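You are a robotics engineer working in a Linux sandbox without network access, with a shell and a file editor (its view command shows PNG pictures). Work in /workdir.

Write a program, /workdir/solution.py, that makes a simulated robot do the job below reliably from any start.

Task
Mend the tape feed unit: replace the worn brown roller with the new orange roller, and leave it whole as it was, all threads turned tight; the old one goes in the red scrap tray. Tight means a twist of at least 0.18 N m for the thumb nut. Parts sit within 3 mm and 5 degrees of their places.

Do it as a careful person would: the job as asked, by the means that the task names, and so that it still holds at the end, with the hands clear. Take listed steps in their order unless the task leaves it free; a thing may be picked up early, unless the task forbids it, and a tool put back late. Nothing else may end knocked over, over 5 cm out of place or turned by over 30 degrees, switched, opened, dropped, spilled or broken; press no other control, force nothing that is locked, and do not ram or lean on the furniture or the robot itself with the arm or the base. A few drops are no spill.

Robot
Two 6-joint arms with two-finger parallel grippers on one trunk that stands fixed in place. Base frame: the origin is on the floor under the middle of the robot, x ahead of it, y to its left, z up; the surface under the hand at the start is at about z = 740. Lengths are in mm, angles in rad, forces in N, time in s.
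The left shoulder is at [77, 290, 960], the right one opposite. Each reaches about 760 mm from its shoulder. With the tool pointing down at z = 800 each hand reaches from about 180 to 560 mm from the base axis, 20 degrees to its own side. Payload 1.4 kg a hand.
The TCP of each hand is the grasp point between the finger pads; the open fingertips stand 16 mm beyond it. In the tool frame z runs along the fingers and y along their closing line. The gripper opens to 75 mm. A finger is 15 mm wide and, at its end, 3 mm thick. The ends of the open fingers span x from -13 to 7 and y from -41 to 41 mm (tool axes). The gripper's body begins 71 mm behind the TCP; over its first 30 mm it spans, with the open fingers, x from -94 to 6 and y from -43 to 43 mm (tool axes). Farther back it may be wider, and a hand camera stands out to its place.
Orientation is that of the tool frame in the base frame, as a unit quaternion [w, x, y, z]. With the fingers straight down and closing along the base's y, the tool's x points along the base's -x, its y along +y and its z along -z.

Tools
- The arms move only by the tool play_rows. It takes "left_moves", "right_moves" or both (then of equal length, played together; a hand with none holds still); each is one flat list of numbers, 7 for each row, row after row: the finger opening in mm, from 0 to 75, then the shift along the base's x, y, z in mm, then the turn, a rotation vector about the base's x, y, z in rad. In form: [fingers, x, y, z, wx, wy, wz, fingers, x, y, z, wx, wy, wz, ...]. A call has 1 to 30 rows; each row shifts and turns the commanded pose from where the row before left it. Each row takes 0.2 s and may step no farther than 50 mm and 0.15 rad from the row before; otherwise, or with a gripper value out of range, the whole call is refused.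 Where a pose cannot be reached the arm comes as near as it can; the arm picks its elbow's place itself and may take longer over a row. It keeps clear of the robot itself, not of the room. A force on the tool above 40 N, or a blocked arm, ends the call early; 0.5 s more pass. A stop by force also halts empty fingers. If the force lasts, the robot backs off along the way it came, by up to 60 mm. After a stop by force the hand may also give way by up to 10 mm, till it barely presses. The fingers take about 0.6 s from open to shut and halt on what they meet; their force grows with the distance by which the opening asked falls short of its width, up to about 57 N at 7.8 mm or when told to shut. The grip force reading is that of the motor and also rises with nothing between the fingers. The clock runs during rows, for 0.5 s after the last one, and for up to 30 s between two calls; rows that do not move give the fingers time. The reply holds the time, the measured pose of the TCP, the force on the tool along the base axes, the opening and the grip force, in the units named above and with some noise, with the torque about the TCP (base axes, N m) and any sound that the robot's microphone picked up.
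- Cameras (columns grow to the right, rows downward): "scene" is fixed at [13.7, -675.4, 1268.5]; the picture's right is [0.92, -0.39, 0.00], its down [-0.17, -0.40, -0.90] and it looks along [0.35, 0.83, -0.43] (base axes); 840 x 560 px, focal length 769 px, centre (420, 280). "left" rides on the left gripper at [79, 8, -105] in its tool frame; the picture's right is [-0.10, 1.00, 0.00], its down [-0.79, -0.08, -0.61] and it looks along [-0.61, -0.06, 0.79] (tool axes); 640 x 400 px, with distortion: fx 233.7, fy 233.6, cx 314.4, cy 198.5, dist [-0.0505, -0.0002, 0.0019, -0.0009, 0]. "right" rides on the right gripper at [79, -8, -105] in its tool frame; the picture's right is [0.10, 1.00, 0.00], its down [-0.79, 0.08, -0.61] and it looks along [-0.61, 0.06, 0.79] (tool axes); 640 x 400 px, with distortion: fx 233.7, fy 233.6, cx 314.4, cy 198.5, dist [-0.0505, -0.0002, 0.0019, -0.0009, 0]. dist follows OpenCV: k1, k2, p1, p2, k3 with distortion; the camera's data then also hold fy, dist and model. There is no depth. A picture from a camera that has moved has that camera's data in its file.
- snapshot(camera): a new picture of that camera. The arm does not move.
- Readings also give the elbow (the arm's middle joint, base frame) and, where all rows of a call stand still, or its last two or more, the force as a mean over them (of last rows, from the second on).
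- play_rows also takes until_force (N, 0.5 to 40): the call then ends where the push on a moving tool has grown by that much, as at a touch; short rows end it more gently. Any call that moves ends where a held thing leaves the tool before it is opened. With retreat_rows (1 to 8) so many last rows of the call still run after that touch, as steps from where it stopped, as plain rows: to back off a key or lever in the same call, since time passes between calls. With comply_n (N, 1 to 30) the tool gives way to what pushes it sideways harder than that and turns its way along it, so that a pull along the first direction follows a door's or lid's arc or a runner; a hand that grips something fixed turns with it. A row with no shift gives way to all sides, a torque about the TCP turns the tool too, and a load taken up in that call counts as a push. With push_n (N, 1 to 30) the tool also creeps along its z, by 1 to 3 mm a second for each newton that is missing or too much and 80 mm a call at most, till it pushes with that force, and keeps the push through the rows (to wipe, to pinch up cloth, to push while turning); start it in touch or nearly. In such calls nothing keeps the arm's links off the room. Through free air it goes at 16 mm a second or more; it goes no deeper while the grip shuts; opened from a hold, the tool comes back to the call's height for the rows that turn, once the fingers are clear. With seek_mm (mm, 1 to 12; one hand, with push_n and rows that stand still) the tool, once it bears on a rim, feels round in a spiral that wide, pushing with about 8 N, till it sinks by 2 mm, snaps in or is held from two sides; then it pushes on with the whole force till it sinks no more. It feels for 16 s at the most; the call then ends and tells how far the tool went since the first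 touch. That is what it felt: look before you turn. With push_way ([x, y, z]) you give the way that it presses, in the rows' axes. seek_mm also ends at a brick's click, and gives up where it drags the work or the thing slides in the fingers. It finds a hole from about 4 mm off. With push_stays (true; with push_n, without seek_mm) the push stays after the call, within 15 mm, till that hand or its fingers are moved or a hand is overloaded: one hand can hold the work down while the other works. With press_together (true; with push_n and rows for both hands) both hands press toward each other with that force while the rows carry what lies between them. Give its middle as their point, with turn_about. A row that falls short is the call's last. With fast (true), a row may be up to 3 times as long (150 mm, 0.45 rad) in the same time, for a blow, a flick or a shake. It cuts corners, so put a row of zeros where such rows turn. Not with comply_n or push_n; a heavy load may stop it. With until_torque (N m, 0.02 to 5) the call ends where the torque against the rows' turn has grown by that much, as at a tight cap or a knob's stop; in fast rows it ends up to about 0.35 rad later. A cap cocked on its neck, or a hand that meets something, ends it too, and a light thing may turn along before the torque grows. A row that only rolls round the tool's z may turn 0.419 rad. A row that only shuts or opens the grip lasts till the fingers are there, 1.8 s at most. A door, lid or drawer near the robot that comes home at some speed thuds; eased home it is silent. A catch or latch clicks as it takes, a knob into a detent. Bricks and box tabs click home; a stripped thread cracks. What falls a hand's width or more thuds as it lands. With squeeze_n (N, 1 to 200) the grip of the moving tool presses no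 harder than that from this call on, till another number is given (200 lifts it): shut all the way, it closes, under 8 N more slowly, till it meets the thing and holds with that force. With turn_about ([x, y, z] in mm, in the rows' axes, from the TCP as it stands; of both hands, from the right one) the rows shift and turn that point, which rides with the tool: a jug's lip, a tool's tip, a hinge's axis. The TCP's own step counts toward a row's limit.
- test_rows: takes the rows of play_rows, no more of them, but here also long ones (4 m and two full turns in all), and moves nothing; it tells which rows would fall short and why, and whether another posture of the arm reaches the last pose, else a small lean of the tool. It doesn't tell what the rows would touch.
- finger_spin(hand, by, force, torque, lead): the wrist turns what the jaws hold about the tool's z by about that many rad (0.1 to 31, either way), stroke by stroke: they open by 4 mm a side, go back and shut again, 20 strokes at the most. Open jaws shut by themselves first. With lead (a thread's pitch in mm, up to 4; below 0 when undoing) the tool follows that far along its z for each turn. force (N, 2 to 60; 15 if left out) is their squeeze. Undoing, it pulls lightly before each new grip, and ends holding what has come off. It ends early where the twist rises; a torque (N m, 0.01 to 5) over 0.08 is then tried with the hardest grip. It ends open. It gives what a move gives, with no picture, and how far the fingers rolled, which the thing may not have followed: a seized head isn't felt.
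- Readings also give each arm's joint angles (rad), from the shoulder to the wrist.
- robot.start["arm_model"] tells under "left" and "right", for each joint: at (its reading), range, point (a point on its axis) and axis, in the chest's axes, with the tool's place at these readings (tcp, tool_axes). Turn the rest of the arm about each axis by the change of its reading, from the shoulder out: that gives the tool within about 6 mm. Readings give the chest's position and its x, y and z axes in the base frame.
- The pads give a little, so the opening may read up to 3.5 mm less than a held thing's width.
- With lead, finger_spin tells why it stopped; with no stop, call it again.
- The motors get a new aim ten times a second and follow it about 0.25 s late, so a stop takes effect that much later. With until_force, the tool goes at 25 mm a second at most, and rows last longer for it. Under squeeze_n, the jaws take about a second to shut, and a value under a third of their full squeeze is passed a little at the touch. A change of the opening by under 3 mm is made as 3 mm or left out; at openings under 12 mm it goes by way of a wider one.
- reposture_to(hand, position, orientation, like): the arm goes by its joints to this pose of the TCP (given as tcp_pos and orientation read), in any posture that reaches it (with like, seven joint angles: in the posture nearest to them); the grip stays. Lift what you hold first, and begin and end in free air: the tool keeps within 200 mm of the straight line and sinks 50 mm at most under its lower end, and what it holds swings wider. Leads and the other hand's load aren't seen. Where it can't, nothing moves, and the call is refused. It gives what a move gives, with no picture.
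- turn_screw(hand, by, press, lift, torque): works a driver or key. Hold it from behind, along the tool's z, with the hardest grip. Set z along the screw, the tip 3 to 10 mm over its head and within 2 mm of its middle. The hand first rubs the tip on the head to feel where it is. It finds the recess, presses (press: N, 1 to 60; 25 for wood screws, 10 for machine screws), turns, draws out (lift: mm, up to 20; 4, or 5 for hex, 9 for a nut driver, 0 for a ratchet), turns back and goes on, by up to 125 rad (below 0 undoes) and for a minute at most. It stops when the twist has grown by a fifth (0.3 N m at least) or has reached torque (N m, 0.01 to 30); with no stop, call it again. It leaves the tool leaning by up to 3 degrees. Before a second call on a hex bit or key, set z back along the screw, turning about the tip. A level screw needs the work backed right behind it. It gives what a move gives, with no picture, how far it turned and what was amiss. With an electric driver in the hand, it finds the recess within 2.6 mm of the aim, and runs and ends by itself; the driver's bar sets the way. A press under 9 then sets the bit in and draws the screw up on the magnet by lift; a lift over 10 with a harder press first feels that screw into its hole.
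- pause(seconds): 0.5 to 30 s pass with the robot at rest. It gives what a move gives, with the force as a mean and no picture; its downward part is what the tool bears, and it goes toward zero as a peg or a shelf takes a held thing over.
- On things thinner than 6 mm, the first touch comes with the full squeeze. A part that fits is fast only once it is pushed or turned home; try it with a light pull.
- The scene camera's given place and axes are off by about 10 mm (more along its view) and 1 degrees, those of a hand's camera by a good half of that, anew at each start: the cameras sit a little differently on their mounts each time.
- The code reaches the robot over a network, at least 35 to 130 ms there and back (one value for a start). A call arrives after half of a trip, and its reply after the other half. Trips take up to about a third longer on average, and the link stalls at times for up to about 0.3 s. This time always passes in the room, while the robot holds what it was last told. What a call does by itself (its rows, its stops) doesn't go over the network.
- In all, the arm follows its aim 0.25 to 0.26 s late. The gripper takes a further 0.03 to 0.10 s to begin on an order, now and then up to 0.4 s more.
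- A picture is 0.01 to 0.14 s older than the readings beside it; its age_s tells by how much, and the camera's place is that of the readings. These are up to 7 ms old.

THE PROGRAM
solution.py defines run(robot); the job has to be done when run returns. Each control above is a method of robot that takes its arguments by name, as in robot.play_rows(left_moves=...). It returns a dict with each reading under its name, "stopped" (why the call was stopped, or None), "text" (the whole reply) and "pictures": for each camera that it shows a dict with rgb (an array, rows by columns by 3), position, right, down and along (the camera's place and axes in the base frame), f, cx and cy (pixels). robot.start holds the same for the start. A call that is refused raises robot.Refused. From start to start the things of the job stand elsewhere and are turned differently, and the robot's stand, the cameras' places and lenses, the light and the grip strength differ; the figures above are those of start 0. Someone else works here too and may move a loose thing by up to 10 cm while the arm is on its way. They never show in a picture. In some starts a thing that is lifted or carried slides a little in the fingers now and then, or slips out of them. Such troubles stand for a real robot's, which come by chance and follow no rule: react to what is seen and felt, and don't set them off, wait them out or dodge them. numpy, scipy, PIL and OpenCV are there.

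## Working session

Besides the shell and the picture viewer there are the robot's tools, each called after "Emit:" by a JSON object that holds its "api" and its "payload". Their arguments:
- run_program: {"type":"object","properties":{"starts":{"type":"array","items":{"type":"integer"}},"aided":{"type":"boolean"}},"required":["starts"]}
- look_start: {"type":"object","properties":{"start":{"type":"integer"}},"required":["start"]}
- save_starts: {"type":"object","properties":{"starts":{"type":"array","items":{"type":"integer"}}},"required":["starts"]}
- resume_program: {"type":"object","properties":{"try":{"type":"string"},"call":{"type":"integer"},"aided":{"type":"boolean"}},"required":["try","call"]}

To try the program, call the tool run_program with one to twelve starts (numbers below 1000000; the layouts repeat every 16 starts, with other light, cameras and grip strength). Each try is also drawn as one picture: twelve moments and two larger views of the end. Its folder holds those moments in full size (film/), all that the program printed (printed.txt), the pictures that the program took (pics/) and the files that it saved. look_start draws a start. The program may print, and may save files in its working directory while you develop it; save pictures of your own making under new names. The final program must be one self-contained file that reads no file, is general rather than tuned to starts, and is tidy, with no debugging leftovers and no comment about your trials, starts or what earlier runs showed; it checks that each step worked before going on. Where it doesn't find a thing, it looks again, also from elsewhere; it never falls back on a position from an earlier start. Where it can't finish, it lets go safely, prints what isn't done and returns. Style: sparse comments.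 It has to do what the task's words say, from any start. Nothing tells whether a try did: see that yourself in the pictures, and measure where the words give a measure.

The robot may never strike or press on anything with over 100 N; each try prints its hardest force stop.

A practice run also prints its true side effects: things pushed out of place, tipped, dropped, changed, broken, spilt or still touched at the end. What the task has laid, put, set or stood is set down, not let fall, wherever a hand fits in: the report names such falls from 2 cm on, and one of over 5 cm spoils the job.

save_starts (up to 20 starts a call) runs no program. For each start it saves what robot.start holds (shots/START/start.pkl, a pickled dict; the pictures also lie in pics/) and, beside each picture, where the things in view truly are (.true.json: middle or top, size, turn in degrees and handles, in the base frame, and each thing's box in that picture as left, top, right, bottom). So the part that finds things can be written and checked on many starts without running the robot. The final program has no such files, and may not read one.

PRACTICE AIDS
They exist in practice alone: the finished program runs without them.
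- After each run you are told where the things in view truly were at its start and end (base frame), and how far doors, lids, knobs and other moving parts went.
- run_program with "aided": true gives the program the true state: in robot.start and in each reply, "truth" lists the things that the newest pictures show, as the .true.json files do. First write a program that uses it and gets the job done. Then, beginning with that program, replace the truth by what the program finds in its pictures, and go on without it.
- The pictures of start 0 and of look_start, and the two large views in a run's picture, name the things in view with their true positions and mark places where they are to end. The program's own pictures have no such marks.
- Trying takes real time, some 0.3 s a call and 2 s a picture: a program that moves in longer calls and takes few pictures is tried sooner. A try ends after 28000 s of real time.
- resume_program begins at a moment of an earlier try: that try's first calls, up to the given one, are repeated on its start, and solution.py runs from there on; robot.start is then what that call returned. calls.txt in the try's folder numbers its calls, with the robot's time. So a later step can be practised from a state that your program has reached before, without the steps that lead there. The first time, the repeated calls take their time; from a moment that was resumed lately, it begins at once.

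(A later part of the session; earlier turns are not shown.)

```bash
cd /workdir; ls; wc -l dev/main.py; cat solution.py; sed -n 1,420p dev/main.py
```

```text
cache
dev
pics
runs
shots
solution.py
start0
view
1425 dev/main.py
import sys; sys.path.insert(0,'/workdir/dev')
import harness
def run(robot): harness.go(robot)
"""Mends the tape feed unit: nuts off, bridge off, rollers swapped, bridge on, nuts tight.

Lengths are in mm, angles in rad. Poses are 4 x 4 matrices. Things are found by fitting their outlines
to the hand cameras' pictures; the unit also serves as the landmark that corrects the arms' readings.
"""
import cv2
import numpy as np
from scipy.ndimage import distance_transform_edt, gaussian_filter1d
from scipy.spatial.transform import Rotation

UP = np.array([0.0, 0.0, 1.0])
TABLE = 740.0
PLATE = TABLE + 40
TRAVEL, CLOSE = PLATE + 85, 28.0
STUD, STUD_TOP, AXLE, AXLE_TOP = 62.0, 47.0, 16.5, 37.0
BRIDGE_SEAT, NUT_SEAT, THREAD_START, PITCH = 30.0, 38.0, 44.0, 1.0

LEAN, LEANS = np.radians(-15), np.radians([-45, -30, -15, 0, 15, 35])
PAD = np.array([-1.0, 0.0, 11.0])
WRIST = np.array([-44.0, 0.0, -130.0])
FINGER = np.array([(6.1, 21.95, -45.8), (6.1, 14.2, -27.4), (5.9, 7.45, -10.5), (5.75, 2.65, 16.8),
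                   (5.05, 0.15, 16.9), (-5.25, 0.05, 16.5), (-18.0, 0.05, 2.2), (-49.7, 2.15, -33.1)])
ARROW = [(-22.05, -2.35), (-22.05, 2.35), (-34.9, 2.35), (-34.9, 5.9), (-46.1, 0), (-34.9, -5.9), (-34.9, -2.35)]
BLOOM = {'white': 0.55, 'pale': 0.3}
CELL = 2.5


class Setback(Exception):
    """A step did not work, but may when tried again."""


class Impasse(Exception):
    """The job cannot be finished."""


# Geometry

def turn(w):
    return Rotation.from_rotvec(w).as_matrix()


def rotvec(R):
    return Rotation.from_matrix(R).as_rotvec()


def pose(p=(0, 0, 0), R=np.eye(3)):
    T = np.eye(4)
    T[:3, :3], T[:3, 3] = R, p
    return T


def upright(p, yaw=0.0):
    return pose(p, turn(yaw * UP))


def inv(T):
    return pose(-T[:3, :3].T @ T[:3, 3], T[:3, :3].T)


def apply(T, X):
    return np.asarray(X) @ T[:3, :3].T + T[:3, 3]


def raised(T, dz):
    return pose(dz * UP) @ T


def yaw_of(T):
    return np.arctan2(-T[0, 1], T[1, 1])


def level(T):
    return upright(T[:3, 3], yaw_of(T))


def wrap(angle):
    return (angle + np.pi) % (2 * np.pi) - np.pi


def apart(A, B):
    return np.linalg.norm(A[:2, 3] - B[:2, 3])


def angle(A, B):
    return np.linalg.norm(rotvec(A[:3, :3] @ B[:3, :3].T))


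def grid(*axes):
    return np.stack(np.meshgrid(*axes, indexing='ij'), -1).reshape(-1, len(axes))


def hand_pose(point, yaw, lean=LEAN):
    """The tool pointing down with its pads at the point."""
    R = turn(yaw * UP) @ np.diag([-1.0, 1, -1]) @ turn([0, lean, 0])
    return pose(point - R @ PAD, R)


def aloft(T):
    """The tool's pose, raised so that it clears the unit."""
    return raised(T, max(TRAVEL - apply(T, PAD)[2], 0))


def tool_pose(part, grasp, T, yaw):
    """Where the tool is when it holds the part at T, turned as near to the yaw as the part's symmetry allows."""
    spin, middle = wrap(yaw - yaw_of(T @ inv(grasp))), apply(T, part.middle)
    return upright(middle, spin if part.round else np.pi * round(spin / np.pi)) @ pose(-middle) @ T @ inv(grasp)


def box_gap(X, box):
    T, low, high = box
    Y = apply(inv(T), X)
    d = np.maximum(low - Y, Y - high)
    return np.linalg.norm(np.maximum(d, 0), axis=-1) + np.minimum(d.max(-1), 0)


def behind(eye, X, low, high):
    d = X - eye + 1e-9
    a, b = (low - eye) / d, (high - eye) / d
    return np.maximum(np.minimum(a, b).max(1), 0) < np.minimum(np.maximum(a, b).min(1), 0.999)


def between(box, eye, X):
    T, low, high = box
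    return behind(apply(inv(T), eye), apply(inv(T), X), low, high)


CELLS = np.stack(np.meshgrid(np.arange(110, 680, CELL), np.arange(-620, 620, CELL), indexing='ij'), -1)


def cell_value(field, X):
    i = np.round((X[..., :2] - CELLS[0, 0]) / CELL).astype(int)
    i = np.clip(i, 0, np.array(field.shape) - 1)
    return field[i[..., 0], i[..., 1]]


# Outlines: for an eye in the thing's frame, a list of (colour layer, points, directions)

def line(a, b, n, margin=None):
    a, b = np.array(a, float), np.array(b, float)
    margin = 0.5 / n if margin is None else margin
    return a + np.linspace(margin, 1 - margin, n)[:, None] * (b - a), np.tile((b - a) / np.linalg.norm(b - a), (n, 1))


def join(pieces):
    return np.vstack([p[0] for p in pieces]), np.vstack([p[1] for p in pieces])


def circle(r, z, at=(0, 0), n=24, sense=1):
    a = np.arange(n) * 2 * np.pi / n
    u = np.c_[np.cos(a), np.sin(a)]
    return np.c_[at + r * u, np.full(n, z)], sense * np.c_[-u[:, 1], u[:, 0], 0 * a]


def drum(eye, r, z0, z1, n=60):
    X, D = circle(r, 0, n=n)
    facing = ((eye - X) * X)[:, :2].sum(1) > 0
    pieces = [(X[facing != seen] + z * UP, D[facing != seen] * (sense if seen else -sense))
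              for z, seen, sense in ((z1, eye[2] > z1, 1), (z0, eye[2] < z0, -1))]
    count = int(np.ceil(n * (z1 - z0) / (2 * np.pi * r) * np.linalg.norm(eye[:2]) / np.linalg.norm(eye)))
    for i in np.flatnonzero(facing != np.roll(facing, 1)):
        top, bottom = X[i] + z1 * UP, X[i] + z0 * UP
        pieces.append(line(top, bottom, count) if facing[i] else line(bottom, top, count))
    return join(pieces)


def clear_of(eye, piece, r, z0, z1):
    """The points that show neither before nor behind the drum."""
    X, D = piece
    ray = (X - eye) / np.linalg.norm(X - eye, axis=1)[:, None]
    P = X[:, None] + np.arange(-25, 25.1, 0.5)[:, None] * ray[:, None]
    keep = ~((np.hypot(P[..., 0], P[..., 1]) < r) & (P[..., 2] > z0) & (P[..., 2] < z1)).any(1)
    return X[keep], D[keep]


def face(eye, r, height, n, sense=1):
    """A circle on that end of a round part which shows, if one shows well enough."""
    rise = (eye[2] - height / 2) / np.linalg.norm(eye)
    X, D = circle(r, height * (rise > 0), n=n, sense=sense * np.sign(rise))
    return (X, D) if abs(rise) > 0.45 else (X[:0], D[:0])


def block(eye, a, b, z0, z1, n=30, margin=0.05):
    c = [(a, -b), (a, b), (-a, b), (-a, -b)]
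    z = np.where([eye[0] > a, eye[1] > b, eye[0] < -a, eye[1] < -b], z0, z1)
    return join([line((*c[i], z[i]), (*c[(i + 1) % 4], z[i]), n, margin) for i in range(4)])


def fingers_outline(opening):
    counts = [8, 8, 8, 2, 4, 10, 10]
    X, D = join([line(FINGER[i], FINGER[i + 1], n, 0.3 if n == 2 else None) for i, n in enumerate(counts)])
    X[:, 1] += opening / 2
    return lambda eye: [('dark', np.vstack([X, X * [1, -1, 1]]), np.vstack([D, D * [-1, 1, -1]]))]


# Things

class Thing:
    """Its frame lies in the middle of its underside, with y along its length."""
    tilts, profile, tints, wobble = (0,), None, None, 0.0

    def __init__(self, name):
        self.name, self.round, self.middle = name, self.width == self.length, self.height / 2 * UP
        self.hull = np.vstack([circle(r, z)[0] for r, z in self.profile]) if self.round else self.corners()
        self.pose, self.seat, self.entry = None, None, None
        self.mounted = self.lost = False

    def loose_outline(self, eye):
        return self.outline(eye)

    def box(self):
        half = np.array([self.width, self.length, 0]) / 2
        return self.pose, -half, half + self.height * UP

    def corners(self):
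        return grid([-self.width / 2, self.width / 2], [-self.length / 2, self.length / 2], [0, self.height])

    def footing(self):
        """The point under its middle that is as low as its lowest."""
        return np.r_[apply(self.pose, self.middle)[:2], apply(self.pose, self.hull)[:, 2].min()]

    def stands(self):
        return self.pose[2, 2] > 0.998

    def resting(self, R):
        """Its pose, turned by R, on a footing at the origin."""
        return pose((*-(R @ self.middle)[:2], -(self.hull @ R[2]).min()), R)

    def ways_to_rest(self):
        return [self.resting(turn(yaw * UP) @ turn([0, np.radians(tilt), 0]))
                for tilt in self.tilts for yaw in (np.arange(12) * np.pi / 6 if tilt % 180 else [0])]

    def has_tint(self, view, T):
        low, high = self.tints
        tint = view.tint(T, circle(0.38 * self.width, self.tint_height)[0])
        return np.all((tint > low) & (tint < high))

    def stamp(self, yaw, margin):
        reach = np.ceil((np.hypot(self.width, self.length) / 2 + 15) / CELL)
        axis = np.arange(-reach, reach + 1) * CELL
        X = grid(axis, axis, [0]) @ turn(yaw * UP)
        if self.round:
            inside = np.linalg.norm(X, axis=1) < self.width / 2 + margin
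        else:
            inside = (abs(X[:, 0]) < self.width / 2 + margin) & (abs(X[:, 1]) < self.length / 2 + margin)
        return inside.reshape(len(axis), -1).astype(np.float32)


class Unit(Thing):
    """Its frame lies on top of the plate, and the red arrow points along -x."""
    width, length, height, layer = 100, 170, 0, 'white'

    def outline(self, eye):
        arrow = join([line((*ARROW[i], 0), (*ARROW[(i + 1) % 7], 0), n, 0.25 if n > 1 else 0.5)
                      for i, n in enumerate([1, 4, 1, 4, 4, 1, 4])])
        X, D = block(eye, 44, 84.65, -40, -40)
        keep = (abs(X[:, 1]) > 62) & (abs(X[:, 0]) > 14)
        feet = [(X[keep], D[keep])]
        for y in (-96.85, 96.85):
            X, D = block(eye - [0, y, 0], 12.05, 10, -40, -36.4, 6)
            X[:, 1] += y
            keep = (abs(X[:, 1]) > 87) & ~behind(eye, X, (-47, -84, -40), (47, 84, 0))
            feet.append((X[keep], D[keep]))
        X, D = join(feet)
        keep = ~behind(eye, X, (-52, -87, -7), (52, 87, 1))
        screws = [circle(1.55, 2.3, at, 6) for at in grid([-35.95, 35.95], [-72.9, 72.9])]
        pieces = dict(white=block(eye, 50.1, 84.85, -6, 0), red=arrow, dark=join(screws + [(X[keep], D[keep])]))
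        fittings = [((-15, -77, 29), (15, 77, 40)), ((-17, -33, 0), (17, 33, 30))]
        for y in (-STUD, STUD):
            fittings += [((-14, y - 14, 38), (14, y + 14, 60)), ((-8, y - 8, 0), (8, y + 8, 30))]
        outline = []
        for layer, (X, D) in pieces.items():
            shown = ~np.any([behind(eye, X, *box) for box in fittings], 0)
            outline.append((layer, X[shown], D[shown]))
        return outline


class Tray(Thing):
    width, length, height, layer = 110, 130, 35, 'red'
    tints, tint_height = [(0.3, -0.15), (1.5, 0.17)], 5

    def outline(self, eye):
        return [('red', *block(eye, 55, 65, 35, 35, 15, 0.15))]


class Part(Thing):
    """A thing that is handled. A grasp is its pose in the tool's frame."""
    reversible = True

    def __init__(self, name, tints=None):
        super().__init__(name)
        self.tints, self.opening = tints or self.tints, self.width + 15
        self.grasp = inv(hand_pose(self.grip * UP, np.pi / 2))

    def span(self, grasp):
        return self.height if abs(grasp[1, 2]) > 0.8 else self.width

    def upright_lean(self, grasp):
        """The lean of the hand that would stand it up."""
        axis = -grasp[:3, 2] if self.reversible and grasp[2, 2] > 0 else grasp[:3, 2]
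        return None if abs(axis[1]) > 0.6 else np.arctan2(axis[0], -axis[2])

    def grip_pose(self, yaw, lean):
        """The tool's pose for a grip, at the nearest yaw that suits the way it lies."""
        if not self.round:
            return self.pose @ hand_pose(self.grip * UP, np.copysign(np.pi / 2, wrap(yaw - yaw_of(self.pose))), lean)
        if self.stands():
            return hand_pose(apply(self.pose, self.grip * UP), yaw, lean)
        if self.pose[2, 2] > -0.99:
            yaw += wrap(4 * (np.arctan2(self.pose[1, 2], self.pose[0, 2]) - yaw)) / 4
        return hand_pose(np.maximum(apply(self.pose, self.middle), self.footing() + 11 * UP), yaw, lean)


class Bridge(Part):
    width, length, height, layer, grip, squeeze = 26, 150, 8, 'white', 6, 40
    tints, tint_height, wobble = [(-0.3, -0.25), (0.2, 0.2)], 8, 0.08

    def ways_to_rest(self):
        return [self.resting(turn([pitch, 0, 0])) for pitch in (0, 0.13, -0.13, 0.26, -0.26, 0.4, -0.4)]

    def outline(self, eye):
        X, D = circle(12.6, 8, n=36)
        X[:, 1] += 61.7 * np.sign(X[:, 1].round(6))
        sides = [line((12.6, -STUD, 8), (12.6, STUD, 8), 25), line((-12.6, STUD, 8), (-12.6, -STUD, 8), 25)]
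        holes = [circle(r, 8, (0, side * y), 12, -1) for r, y in ((3.65, STUD), (4.5, AXLE)) for side in (-1, 1)]
        return [('pale', *join([(X, D)] + sides + holes))]


class Roller(Part):
    width, length, height, layer, grip, squeeze = 31, 31, 22, 'red', 11, 30
    tilts, profile, tint_height = (0, 90), [(15.75, 0), (15.75, 22)], 20

    def outline(self, eye):
        return [('warm', *join([drum(eye, 15.75, 1.5, 20.6), face(eye, 8, 22, 24, -1)]))]


class Nut(Part):
    width, length, height, layer, grip, squeeze = 25, 25, 16, 'brass', 12.5, 40
    tilts, profile, reversible = (0, 45, 90, 180), [(7, 0), (12.5, 5.4), (12.5, 16)], False
    tints, tint_height = [(-0.6, 0.2), (0.37, 3)], 14

    def outline(self, eye):
        return [('yellow', *drum(eye, 12.45, 5.4, 15.8)), ('dark', *face(eye, 3.2, 16, 16))]

    def loose_outline(self, eye):
        """On the table the nut mirrors the green, and stands out only by its lack of blue."""
        head, collar = (12.55, 5.4, 15.8), (7, 0, 5.4)
        shape = join([clear_of(eye, drum(eye, *head), *collar), clear_of(eye, drum(eye, *collar, 36), *head)])
        return [('brass', *shape), ('dark', *face(eye, 3.1, 16, 16))]


# Vision

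class Fit:
    """Seen is the share of the outline that shows, match the share of that on an edge, main that of its first layer."""

    def __init__(self, pose, match=0.0, main=0.0, seen=0.0, strain=0.0):
        self.pose, self.match, self.main, self.seen, self.merit = pose, match, main, seen, match - 0.01 * strain


class View:
    """One picture. Poses are in the camera's frame, except where place (the camera's own pose) is used."""

    def __init__(self, picture):
        self.picture, self.place = picture, None
        self.sighted = self.load_seen = False
        self.rgb = picture['rgb'].astype(np.float32)
        r, g, b = np.moveaxis(self.rgb, 2, 0)
        self.layers = dict(white=0.7 * r + 0.3 * b, pale=2 * r - 1.2 * g, red=r - g, warm=r - b, yellow=(r + g) / 2 - b,
                           dark=-(r + 2 * g + b) / 4, brass=150 * (np.maximum(r, g) - b) / (np.maximum(r, g) + 15))
        self.hidden = np.zeros(r.shape, np.uint8)

    def project(self, X):
        p = self.picture
        x, y = np.moveaxis(np.clip(X[..., :2] / np.maximum(X[..., 2:], 1e-3), -4, 4), -1, 0)
        k1, k2, p1, p2, k3 = p.get('dist', np.zeros(5))
        r2 = np.minimum(x * x + y * y, 4.2)
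        k = 1 + r2 * (k1 + r2 * (k2 + r2 * k3))
        return np.stack([p['f'] * (x * k + 2 * p1 * x * y + p2 * (r2 + 2 * x * x)) + p['cx'],
                         p.get('fy', p['f']) * (y * k + p1 * (r2 + 2 * y * y) + 2 * p2 * x * y) + p['cy']], -1)

    def cover(self, mask, X, hull=True):
        u = np.round(self.project(X)).astype(np.int32)
        u = cv2.convexHull(u) if hull else u
        cv2.fillPoly(mask, [u], 1)
        cv2.polylines(mask, [u], True, 1, 5)
        return mask

    def hide_hand(self, tool, opening):
        finger = np.vstack([(7, 31, -72), (7, 31, -57), (6.5, 27, -53), FINGER, (-85, 0, -60), (-40, 0, -72)])
        for side in (1, -1):
            self.cover(self.hidden, apply(tool, (finger + [0, opening / 2, 0]) * [1, side, 1]), hull=False)
        half = max(opening / 2 + 31, 47)
        self.cover(self.hidden, apply(tool, grid([7], [-half, half], [-57, -110])))

    @staticmethod
    def pixel(image, u):
        i = np.clip(np.round(u).astype(int), 0, [image.shape[1] - 1, image.shape[0] - 1])
        return image[i[..., 1], i[..., 0]]

    def shown(self, u, mask):
        return (u > 4).all(-1) & (u < np.array(mask.shape[::-1]) - 5).all(-1) & (self.pixel(mask, u) == 0)

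    def normals(self, T, X, D):
        u = self.project(apply(T, X))
        t = self.project(apply(T, X + 0.2 * D)) - u
        t /= np.linalg.norm(t, axis=1)[:, None] + 1e-9
        return u, np.c_[-t[:, 1], t[:, 0]]

    def edges(self, layer, u, n, reach):
        """The steepest fall of the layer along each normal."""
        d = np.arange(-reach - 2, reach + 2.01, 0.25)
        P, t = u[:, None] + d[:, None] * n[:, None], np.c_[n[:, 1], -n[:, 0]][:, None]
        profile = sum(cv2.remap(self.layers[layer], (P + k * t).astype(np.float32), None, cv2.INTER_LINEAR,
                                borderMode=cv2.BORDER_REPLICATE) for k in (-1, 0, 1)) / 3
        fall, d = -4 * gaussian_filter1d(profile, 2.5, axis=1, order=1)[:, 7:-7], d[7:-7]
        peak = (fall[:, 1:-1] >= fall[:, :-2]) & (fall[:, 1:-1] > fall[:, 2:])
        merit = np.where(peak, (fall * np.exp(-0.5 * (d / reach) ** 2))[:, 1:-1], -1)
        i = merit.argmax(1) + 1
        a, b, c = (fall[np.arange(len(u)), i + k] for k in (-1, 0, 1))
        offset = d[i] + 0.125 * np.clip((a - c) / np.minimum(a - 2 * b + c, -1e-6), -1, 1) + BLOOM.get(layer, 0)
```

```bash
cd /workdir; sed -n 420,830p dev/main.py
```

```text
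        offset = d[i] + 0.125 * np.clip((a - c) / np.minimum(a - 2 * b + c, -1e-6), -1, 1) + BLOOM.get(layer, 0)
        return u + offset[:, None] * n, (merit.max(1) > 0) & (b > 5)

    def best_shift(self, outline, T, shifts, mask):
        score = np.zeros(len(shifts))
        for layer, X, D in outline(inv(T)[:3, 3]):
            slope = np.stack(np.gradient(cv2.GaussianBlur(self.layers[layer], (0, 0), 2))[::-1], -1)
            u = self.project(apply(T, X) + shifts[:, None])
            fall = -(self.pixel(slope, u) * self.normals(T, X, D)[1]).sum(-1)
            score += (np.clip(fall, -4, 8) * self.shown(u, mask)).sum(1)
        return shifts[score.argmax()]

    def fit(self, outline, A, B, spread, shifts=None, reaches=(5, 3, 2, 2), mask=None, swell=0.2, within=0.8):
        """Fits A @ step @ B to the picture. Spread is the expected size of the step; shifts are tried first."""
        mask = self.hidden if mask is None else mask
        spread, x = np.r_[spread, swell], np.zeros(7)
        if shifts is not None:
            x[:3] = self.best_shift(outline, A @ B, shifts @ A[:3, :3].T, mask) @ A[:3, :3] / spread[:3]

        def place(x):
            return A @ pose(x[:3] * spread[:3], turn(x[3:6] * spread[3:6])) @ B

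        def miss(x):
            return ((self.project(apply(place(x), X)) - edge) * normal).sum(1) + first * x[6] * swell

        for reach in reaches:
            T, found, shown = place(x), [], []
            for k, (layer, X, D) in enumerate(piece for piece in outline(inv(T)[:3, 3]) if len(piece[1])):
                u, normal = self.normals(T, X, D)
                edge, ok = self.edges(layer, u, normal, reach)
                shown.append(self.shown(u, mask))
                ok &= shown[-1]
                found.append((X[ok], edge[ok], normal[ok], np.full(ok.sum(), k == 0)))
            X, edge, normal, first = (np.concatenate(column) for column in zip(*found))
            if len(X) < 12:
                return Fit(T)
            for _ in range(4):
                r = miss(x)
                J = np.array([(miss(x + 1e-3 * d) - r) * 1e3 for d in np.eye(7)]).T
                w = min(6, 16 / reach) / (1 + (5 * r / reach) ** 2)
                x = x - np.linalg.solve(J.T @ (w[:, None] * J) + np.eye(7), J.T @ (w * r) + x)
        hit, all_shown = abs(miss(x)) < within, np.concatenate(shown)
        return Fit(place(x), hit.sum() / all_shown.sum(), hit[first].sum() / max(shown[0].sum(), 1), all_shown.mean(),
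                   x[:6] @ x[:6] + min(x[6] ** 2, 4))

    def from_above(self, z, mask):
        """The picture laid onto the cells at height z: pixels, and which of them show."""
        u = self.project(apply(inv(self.place), np.dstack([CELLS, np.full(CELLS.shape[:2], z)])))
        return u, self.shown(u, mask)

    def green(self, u):
        r, g, b = np.moveaxis(self.pixel(cv2.GaussianBlur(self.rgb, (0, 0), 1.5), u), -1, 0)
        return (g - r > 0.12 * g + 3) & (g > b)

    def tint(self, T, X):
        """Redness and yellowness at those of the points that show."""
        u = self.project(apply(T, X))
        u = u[self.shown(u, self.hidden)]
        if len(u) < len(X) / 3:
            return np.full(2, np.nan)
        r, g, b = np.median(self.pixel(self.rgb, u), 0)
        return np.array([r - g, g - b]) / np.clip(r, 30, 190)

    def blobs(self, thing, z, mask, on_green, count=6):
        """Poses at height z where a patch of the thing's size stands out in the thing's colour."""
        u, shown = self.from_above(z, mask)
        shown = shown.astype(np.float32)
        image, green = self.pixel(self.layers[thing.layer], u) * shown, self.green(u) * shown
        yaws = [0.0] if thing.round else np.radians(np.arange(-90, 90, 7.5))
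        scores = []
        for yaw in yaws:
            core, rim = thing.stamp(yaw, 0), thing.stamp(yaw, 14) - thing.stamp(yaw, 3)
            in_core, core_shown = (cv2.filter2D(a, -1, core / core.sum()) for a in (image, shown))
            in_rim, rim_green, rim_shown = (cv2.filter2D(a, -1, rim / rim.sum()) for a in (image, green, shown))
            fair = (core_shown > 0.45) & (rim_shown > 0.3) & (rim_green >= on_green * rim_shown)
            scores.append(fair * (in_core / (core_shown + 0.05) - in_rim / (rim_shown + 0.05)))
        score, best = np.max(scores, 0), np.argmax(scores, 0)
        for _ in range(count):
            i = np.unravel_index(score.argmax(), score.shape)
            if score[i] < 15:
                return
            yield upright((*CELLS[i], z), yaws[best[i]])
            score[np.linalg.norm(CELLS - CELLS[i], axis=2) < 0.8 * thing.width] = 0


# The robot

class Arm:
    """Kinematics, to tell beforehand which poses can be reached."""

    def __init__(self, start, name):
        model, chest = start['arm_model'][name], np.array(start['chest position'])
        self.live = np.ptp(model['range'], axis=1) > 0
        self.at, self.range, self.axis = (np.array(model[key])[self.live] for key in ('at', 'range', 'axis'))
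        self.point = np.array(model['point'])[self.live] + chest
        self.tool = pose(model['tcp'] + chest, Rotation.from_matrix(np.transpose(model['tool_axes'])).as_matrix())

    def forward(self, q):
        R, t, axes, points = np.tile(np.eye(3), (len(q), 1, 1)), np.zeros((len(q), 3)), [], []
        for i, (axis, point) in enumerate(zip(self.axis, self.point)):
            axes.append(R @ axis)
            points.append(R @ point + t)
            R = R @ turn(np.outer(q[:, i] - self.at[i], axis))
            t = points[-1] - R @ point
        return R @ self.tool[:3, 3] + t, R @ self.tool[:3, :3], np.stack(axes, 1), np.stack(points, 1)

    def solve(self, T):
        """The joint angles for each pose, and how far they stay from their limits; below 0 it is out of reach."""
        d, d0 = T[:, :2, 3] - self.point[0, :2], self.point[3, :2] - self.point[0, :2]
        q = np.tile([0, 0.5, 1.8, 0.9, 1.57, 0], (len(T), 1))
        q[:, 0] = self.at[0] + self.axis[0, 2] * (np.arctan2(d[:, 1], d[:, 0]) - np.arctan2(d0[1], d0[0]))
        _, R, axes, _ = self.forward(q)
        q[:, 5] = (rotvec(T[:, :3, :3] @ R.swapaxes(1, 2)) * axes[:, 5]).sum(1)
        for _ in range(9):
            p, R, axes, points = self.forward(q)
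            error = np.c_[(T[:, :3, 3] - p) / 300, rotvec(T[:, :3, :3] @ R.swapaxes(1, 2))]
            J = np.concatenate([np.cross(axes, p[:, None] - points) / 300, axes], 2)
            step = np.linalg.solve(J @ J.swapaxes(1, 2) + 1e-4 * np.eye(6), J @ error[..., None])
            q = q + np.clip(step[..., 0], -0.5, 0.5)
        margin = np.minimum(q - self.range[:, 0], self.range[:, 1] - q).min(1)
        return q, np.where(np.linalg.norm(error, axis=1) < 2e-3, margin, -1)


def camera_pose(picture):
    axes = np.array([picture['right'], picture['down'], picture['along']]).T
    return pose(picture['position'], Rotation.from_matrix(axes).as_matrix())


def hand_points(opening):
    """Points on the fingers, the body and the camera, in the tool's frame."""
    edge = np.vstack([line(a, b, 5, 0)[0] for a, b in zip(FINGER[:-1], FINGER[1:])])
    outer = np.c_[edge[:, 0], np.interp(edge[:, 2], FINGER[:4, 2], FINGER[:4, 1]), edge[:, 2]]
    finger = np.vstack([edge, outer, grid([6, -25, -55], [31], [-55, -72])]) + [0, opening / 2, 0]
    body = grid([-94, -75, -55], [-43, -20, 0, 20, 43], [-50, -100])
    camera, wrist = grid([40, 70, 100], [-28, 0, 28], [-85, -120]), grid([-80, -10], [-35, 35], [-140, -180])
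    return np.vstack([finger, finger * [1, -1, 1], body, camera, wrist])


class Hand:
    """All poses given and taken are true ones; shift and tilt lead from the arm's readings to those."""

    def __init__(self, robot, name):
        self.robot, self.name, self.side = robot, name, 1 if name == 'left' else -1
        self.arm = Arm(robot.start, name)
        self.shift, self.tilt = np.zeros(3), np.eye(3)
        self.note(robot.start)
        self.aim, self.opening = self.reading, float(np.clip(self.width, 0, 75))
        self.mount = inv(camera_pose(robot.start['pictures'][name])) @ self.reading
        self.tool, self.short, self.barred = None, False, []
        self.part, self.grasp, self.holding = None, None, False
        self.rest_pose = hand_pose(np.array([300, 380 * self.side, 970]), 0, 0)

    def note(self, reply):
        w, x, y, z = reply[self.name + '_orientation']
        self.reading = pose(reply[self.name + '_tcp_pos'], Rotation.from_quat([x, y, z, w]).as_matrix())
        self.width = reply[self.name + '_grip_width']
        self.joints = np.array(reply[self.name + '_joint angles'])[self.arm.live]
        self.push, self.torque = reply[self.name + '_wrist_force'][2], reply[self.name + '_wrist_torque'][2]

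    def to_true(self, T):
        R = self.tilt @ T[:3, :3]
        return pose(apply(T, WRIST) + self.shift - R @ WRIST, R)

    def to_reading(self, T):
        R = self.tilt.T @ T[:3, :3]
        return pose(apply(T, WRIST) - self.shift - R @ WRIST, R)

    def pose(self):
        return self.to_true(self.reading)

    def correct(self, T):
        self.shift, self.tilt = apply(T, WRIST) - apply(self.reading, WRIST), T[:3, :3] @ self.reading[:3, :3].T

    def margin(self, poses):
        return self.arm.solve(np.array([self.to_reading(T) for T in poses]))[1]

    def unwound(self, yaw):
        middle = -self.side * np.pi / 4
        return middle + wrap(yaw - middle)

    def calibrate(self, view):
        """Finds the tool in the camera's frame from the outline of the open fingers."""
        across = np.arange(-14, 14.1, 1.5)
        fit = view.fit(fingers_outline(self.width), np.eye(4), self.mount, [4, 4, 9, 0.007, 0.007, 0.007],
                       grid(across, across, np.arange(-24, 31, 3)), swell=0.3)
        if fit.match > 0.85:
            self.tool = fit.pose
        return self.tool is not None

    def picture(self):
        picture = self.robot.snapshot(camera=self.name)['pictures'][self.name]
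        self.reading = camera_pose(picture) @ self.mount
        return picture

    def play(self, steps, **options):
        """Plays (opening, pose) rows, where a pose of None stands still. Tells whether the call was stopped."""
        for first in range(0, len(steps), 30):
            rows, aim = [], self.aim
            for opening, T in steps[first:first + 30]:
                T = aim if T is None else self.to_reading(T)
                rows += [opening, *(T[:3, 3] - aim[:3, 3]), *rotvec(T[:3, :3] @ aim[:3, :3].T)]
                aim = T
            try:
                reply = self.robot.play_rows(**{self.name + '_moves': [round(float(v), 5) for v in rows]}, **options)
            except self.robot.Refused as refusal:
                raise Setback(f'a move was refused ({refusal})') from None
            self.note(reply)
            self.short = any('out of reach' in key for key in reply)
            self.aim, self.opening = self.reading if reply['stopped'] or self.short else aim, opening
            if self.holding and (self.width < self.span() - 7 or 'left the tool' in (reply['stopped'] or '')):
                self.holding, self.part.pose, self.part.lost = False, self.load_pose(), True
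                raise Setback(f'the {self.part.name} slipped out of the fingers')
            if reply['stopped'] or self.short:
                return bool(reply['stopped'])
        return False

    def way(self, goals, step, turn_step=0.135):
        A, poses = self.to_true(self.aim), []
        for B in goals:
            spin = (self.unwound(yaw_of(B)) - self.unwound(yaw_of(A))) * UP
            d, w = B[:3, 3] - A[:3, 3], rotvec(turn(-spin) @ B[:3, :3] @ A[:3, :3].T)
            n = int(np.ceil(max(np.linalg.norm(d) / step, (abs(spin[2]) + np.linalg.norm(w)) / turn_step, 1e-9)))
            poses += [pose(A[:3, 3] + d * t, turn(spin * t) @ turn(w * t) @ A[:3, :3]) for t in np.arange(1, n + 1) / n]
            A = B
        return poses

    def move(self, *goals, step=35, opening=None):
        """A move through free air. The aim is drawn toward the reading, so that errors after stops die away."""
        opening = self.opening if opening is None else opening
        if self.play([(opening, T) for T in self.way(goals, step)]):
            raise Setback(f'the {self.name} hand met something')
        miss = np.linalg.norm(self.pose()[:3, 3] - goals[-1][:3, 3])
        if miss > 25 or self.short and (miss > 6 or angle(self.pose(), goals[-1]) > 0.1):
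            self.barred.append(goals[-1])
            raise Setback(f'the {self.name} hand fell short')
        lag = self.reading[:3, 3] - self.aim[:3, 3], rotvec(self.reading[:3, :3] @ self.aim[:3, :3].T)
        self.aim = pose(self.aim[:3, 3] + 0.3 * lag[0], turn(0.3 * lag[1]) @ self.aim[:3, :3])

    def route(self, goal):
        """Straight to the goal where the arm can follow that line, else by its joints."""
        if self.margin(self.way([goal], 35)).min() > 0.03:
            return [goal]
        end = self.arm.solve(self.to_reading(goal)[None])[0][0]
        points, turns, _, _ = self.arm.forward(np.linspace(self.joints, end, 9)[1:-1])
        return [aloft(self.to_true(pose(p, R))) for p, R in zip(points, turns)] + [goal]

    def travel(self, goal, opening=None):
        here = self.pose()
        if apart(here, goal) < 15 and abs(wrap(yaw_of(goal) - yaw_of(here))) < 0.3:
            return self.move(goal, opening=opening)
        if aloft(here)[2, 3] > here[2, 3] + 5:
            self.move(aloft(here))
        self.move(*self.route(aloft(goal)), goal, opening=opening)

    def sink(self, depth, step=3.0, give=3.5):
        """Goes down step by step till the hand bears on something, by its lag and its push. Tells whether it does."""
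        start, push, aim = self.pose()[2, 3], self.push, self.to_true(self.aim)
        for d in np.arange(step, depth + step, step):
            stopped = self.play([(self.opening, raised(aim, -d))])
            sunk = start - self.pose()[2, 3]
            if stopped or d - sunk + (self.push - push) / 4 > give:
                self.play([(self.opening, raised(aim, -sunk - 1))])
                return True
        return False

    def pull(self, height):
        """Goes up, and tells how far the hand has followed."""
        start = self.pose()[2, 3]
        aim = self.to_true(self.aim)
        self.play([(self.opening, T) for T in self.way([raised(aim, start + height - aim[2, 3])], 5)], until_force=30)
        return self.pose()[2, 3] - start

    def comes_free(self):
        return self.pull(13) > 5.5

    def rest(self):
        if apart(self.pose(), self.rest_pose) > 40:
            self.travel(self.rest_pose)

    def prepare(self, part):
        self.part, self.grasp = part, part.grasp

    def span(self):
        return self.part.span(self.grasp)

    def load_pose(self):
        return self.pose() @ self.grasp

    def pose_for(self, T, yaw):
        return tool_pose(self.part, self.grasp, T, yaw)

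    def shut(self, before=(), squeeze=None):
        squeeze = self.part.squeeze if squeeze is None else squeeze
        if self.play([*before, (0, None)], squeeze_n=squeeze, fast=bool(before)) or abs(self.width - self.span()) > 4:
            self.release()
            self.part.lost, self.part.mounted = True, False
            raise Setback(f'the fingers missed the {self.part.name}')

    def release(self):
        if self.holding:
            self.holding, self.part.pose = False, self.load_pose()
        self.play([(self.part.opening, None)])

    def arc(self, T, start, end, rise=0.0):
        """Rows that turn the hand about the part at T."""
        n = int(np.ceil(abs(end - start) / 0.42))
        return [self.pose_for(raised(T, rise * t), start + (end - start) * t) for t in np.arange(1, n + 1) / n]


# The job

class Job:
    def __init__(self, robot):
        self.hands = [Hand(robot, 'left'), Hand(robot, 'right')]
        self.table, self.room = np.zeros(CELLS.shape[:2], bool), None
        self.unit, self.tray, self.bridge = Unit('tape feed unit'), Tray('scrap tray'), Bridge('bridge')
        self.new = Roller('orange roller', [(0.37, 0.17), (1.2, 0.7)])
        self.worn = Roller('worn roller', [(0.1, 0.08), (0.42, 0.45)])
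        self.nuts = [Nut('thumb nut'), Nut('thumb nut')]
        self.parts = [self.new, self.worn, self.bridge, *self.nuts]
        self.setbacks, self.dice = 0, np.random.default_rng(0)

    def other(self, hand):
        return self.hands[hand is self.hands[0]]

    # Seeing

    def look(self, hand):
        """Takes a picture, and sets the hand's pose and the place of its load right by it."""
        view = View(hand.picture())
        if hand.tool is None and not hand.calibrate(view):
            return None
        view.hide_hand(hand.tool, hand.width)
        if hand.holding:
            self.check_load(hand, view)
            view.cover(view.hidden, apply(hand.tool @ hand.grasp, hand.part.corners()))
        view.sighted = self.unit.pose is not None and apart(hand.pose(), self.unit.pose) < 175 and self.sight(hand, view)
        view.place = hand.pose() @ inv(hand.tool)
        return view

    def sight(self, hand, view):
        A, B, across = hand.tool, inv(hand.pose()) @ self.unit.pose, np.arange(-24, 24.1, 2)
        fit = view.fit(self.unit.outline, A, B, [4, 4, 4, 0.015, 0.015, 0.015], reaches=(8, 5, 3, 2, 2), swell=0.3)
        if fit.match < 0.88:
            again = view.fit(self.unit.outline, A, B, [10, 10, 10, 0.06, 0.06, 0.06], grid(across, across, [-10, 0, 10]),
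                             (10, 10, 8, 5, 3, 2, 2), swell=0.3)
            fit = max(fit, again, key=lambda f: f.match)
        if fit.match < (0.65 if fit.main > 0.88 else 0.8) or fit.seen < 0.35:
            return False
        hand.correct(self.unit.pose @ inv(fit.pose) @ hand.tool)
        return True

    def check_load(self, hand, view):
        A, B = hand.tool @ pose(hand.grasp[:3, 3]), pose(R=hand.grasp[:3, :3])
        spread = [4, 0.5, 4, 0.01, 0.05, 0.01]
        fit = view.fit(hand.part.outline, A, B, spread)
        if fit.match < 0.85:
            again = view.fit(hand.part.outline, A, B, spread, grid(np.arange(-15, 15.1), [0], [-6, -3, 0, 3, 6, 9]))
            fit = max(fit, again, key=lambda f: f.match)
        view.load_seen = fit.match > 0.72 and fit.seen > 0.3
        if view.load_seen:
            hand.grasp = inv(hand.tool) @ fit.pose

    def look_at_unit(self, hand):
        view = self.look(hand)
        if not view.sighted:
            raise Setback('the unit does not show clearly')
        return view

    def spot_unit(self, hand, view):
        near, arrow = np.arange(-9, 9.1, 1.5), line((-26, 0, 0), (-41, 0, 0), 7)[0]
        half_turn = upright((0, 0, 0), np.pi)
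        for guess in view.blobs(self.unit, PLATE, view.hidden, 0.25, 3):
            T, spread = inv(view.place) @ guess, [15, 15, 20, 0.06, 0.06, 0.08]
            T = view.fit(self.unit.outline, T, np.eye(4), spread, grid(near, near, [0]), (8, 8, 5, 3)).pose
            for side in (T, T @ half_turn):
                if not view.tint(side, arrow)[0] > 0.25:
                    continue
                fit = view.fit(self.unit.outline, side, np.eye(4), spread)
                if fit.match > 0.85 and fit.seen > 0.5:
                    if self.unit.pose is None:
                        self.lay_out(hand.reading, inv(fit.pose) @ hand.tool)
                    hand.correct(self.unit.pose @ inv(fit.pose) @ hand.tool)
                    view.place = hand.pose() @ inv(hand.tool)
                    return True
        return False

    def lay_out(self, reading, tool_on_unit):
        yaw = wrap(yaw_of(reading) - yaw_of(tool_on_unit))
        yaw = yaw if abs(yaw) > 0.12 else 0.0  # a smaller turn is within the error of the readings
        x, y, _ = apply(reading, WRIST) - turn(yaw * UP) @ apply(tool_on_unit, WRIST)
        self.unit.pose = upright((x, y, PLATE), yaw)
        self.seat(self.bridge, 0, BRIDGE_SEAT, STUD_TOP)
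        self.seat(self.worn, AXLE, 0, AXLE_TOP)
        for nut, y in zip(self.nuts, (-STUD, STUD)):
            self.seat(nut, y, NUT_SEAT, STUD_TOP)

    def seat(self, part, y, z, entry):
        part.pose = part.seat = self.unit.pose @ pose((0, y, z))
        part.entry, part.mounted = entry - z, True

    def unit_boxes(self):
        """The body, the lugs and what stands on the plate."""
        spans = [((-50, -85, -40), (50, 85, 0)), ((-12, -107, -40), (12, 107, -33)), ((-5, -21, 0), (5, 21, AXLE_TOP))]
        spans += [((-7, y - 7, 0), (7, y + 7, STUD_TOP)) for y in (-STUD, STUD)]
        y = -(inv(self.unit.pose) @ self.worn.seat)[1, 3]
        spans.append(((-15, y - 15, 0), (15, y + 15, 29)))
        return [(self.unit.pose, *span) for span in spans] + [part.box() for part in self.parts if part.mounted]

    def masked(self, view, boxes):
        mask = view.hidden.copy()
```

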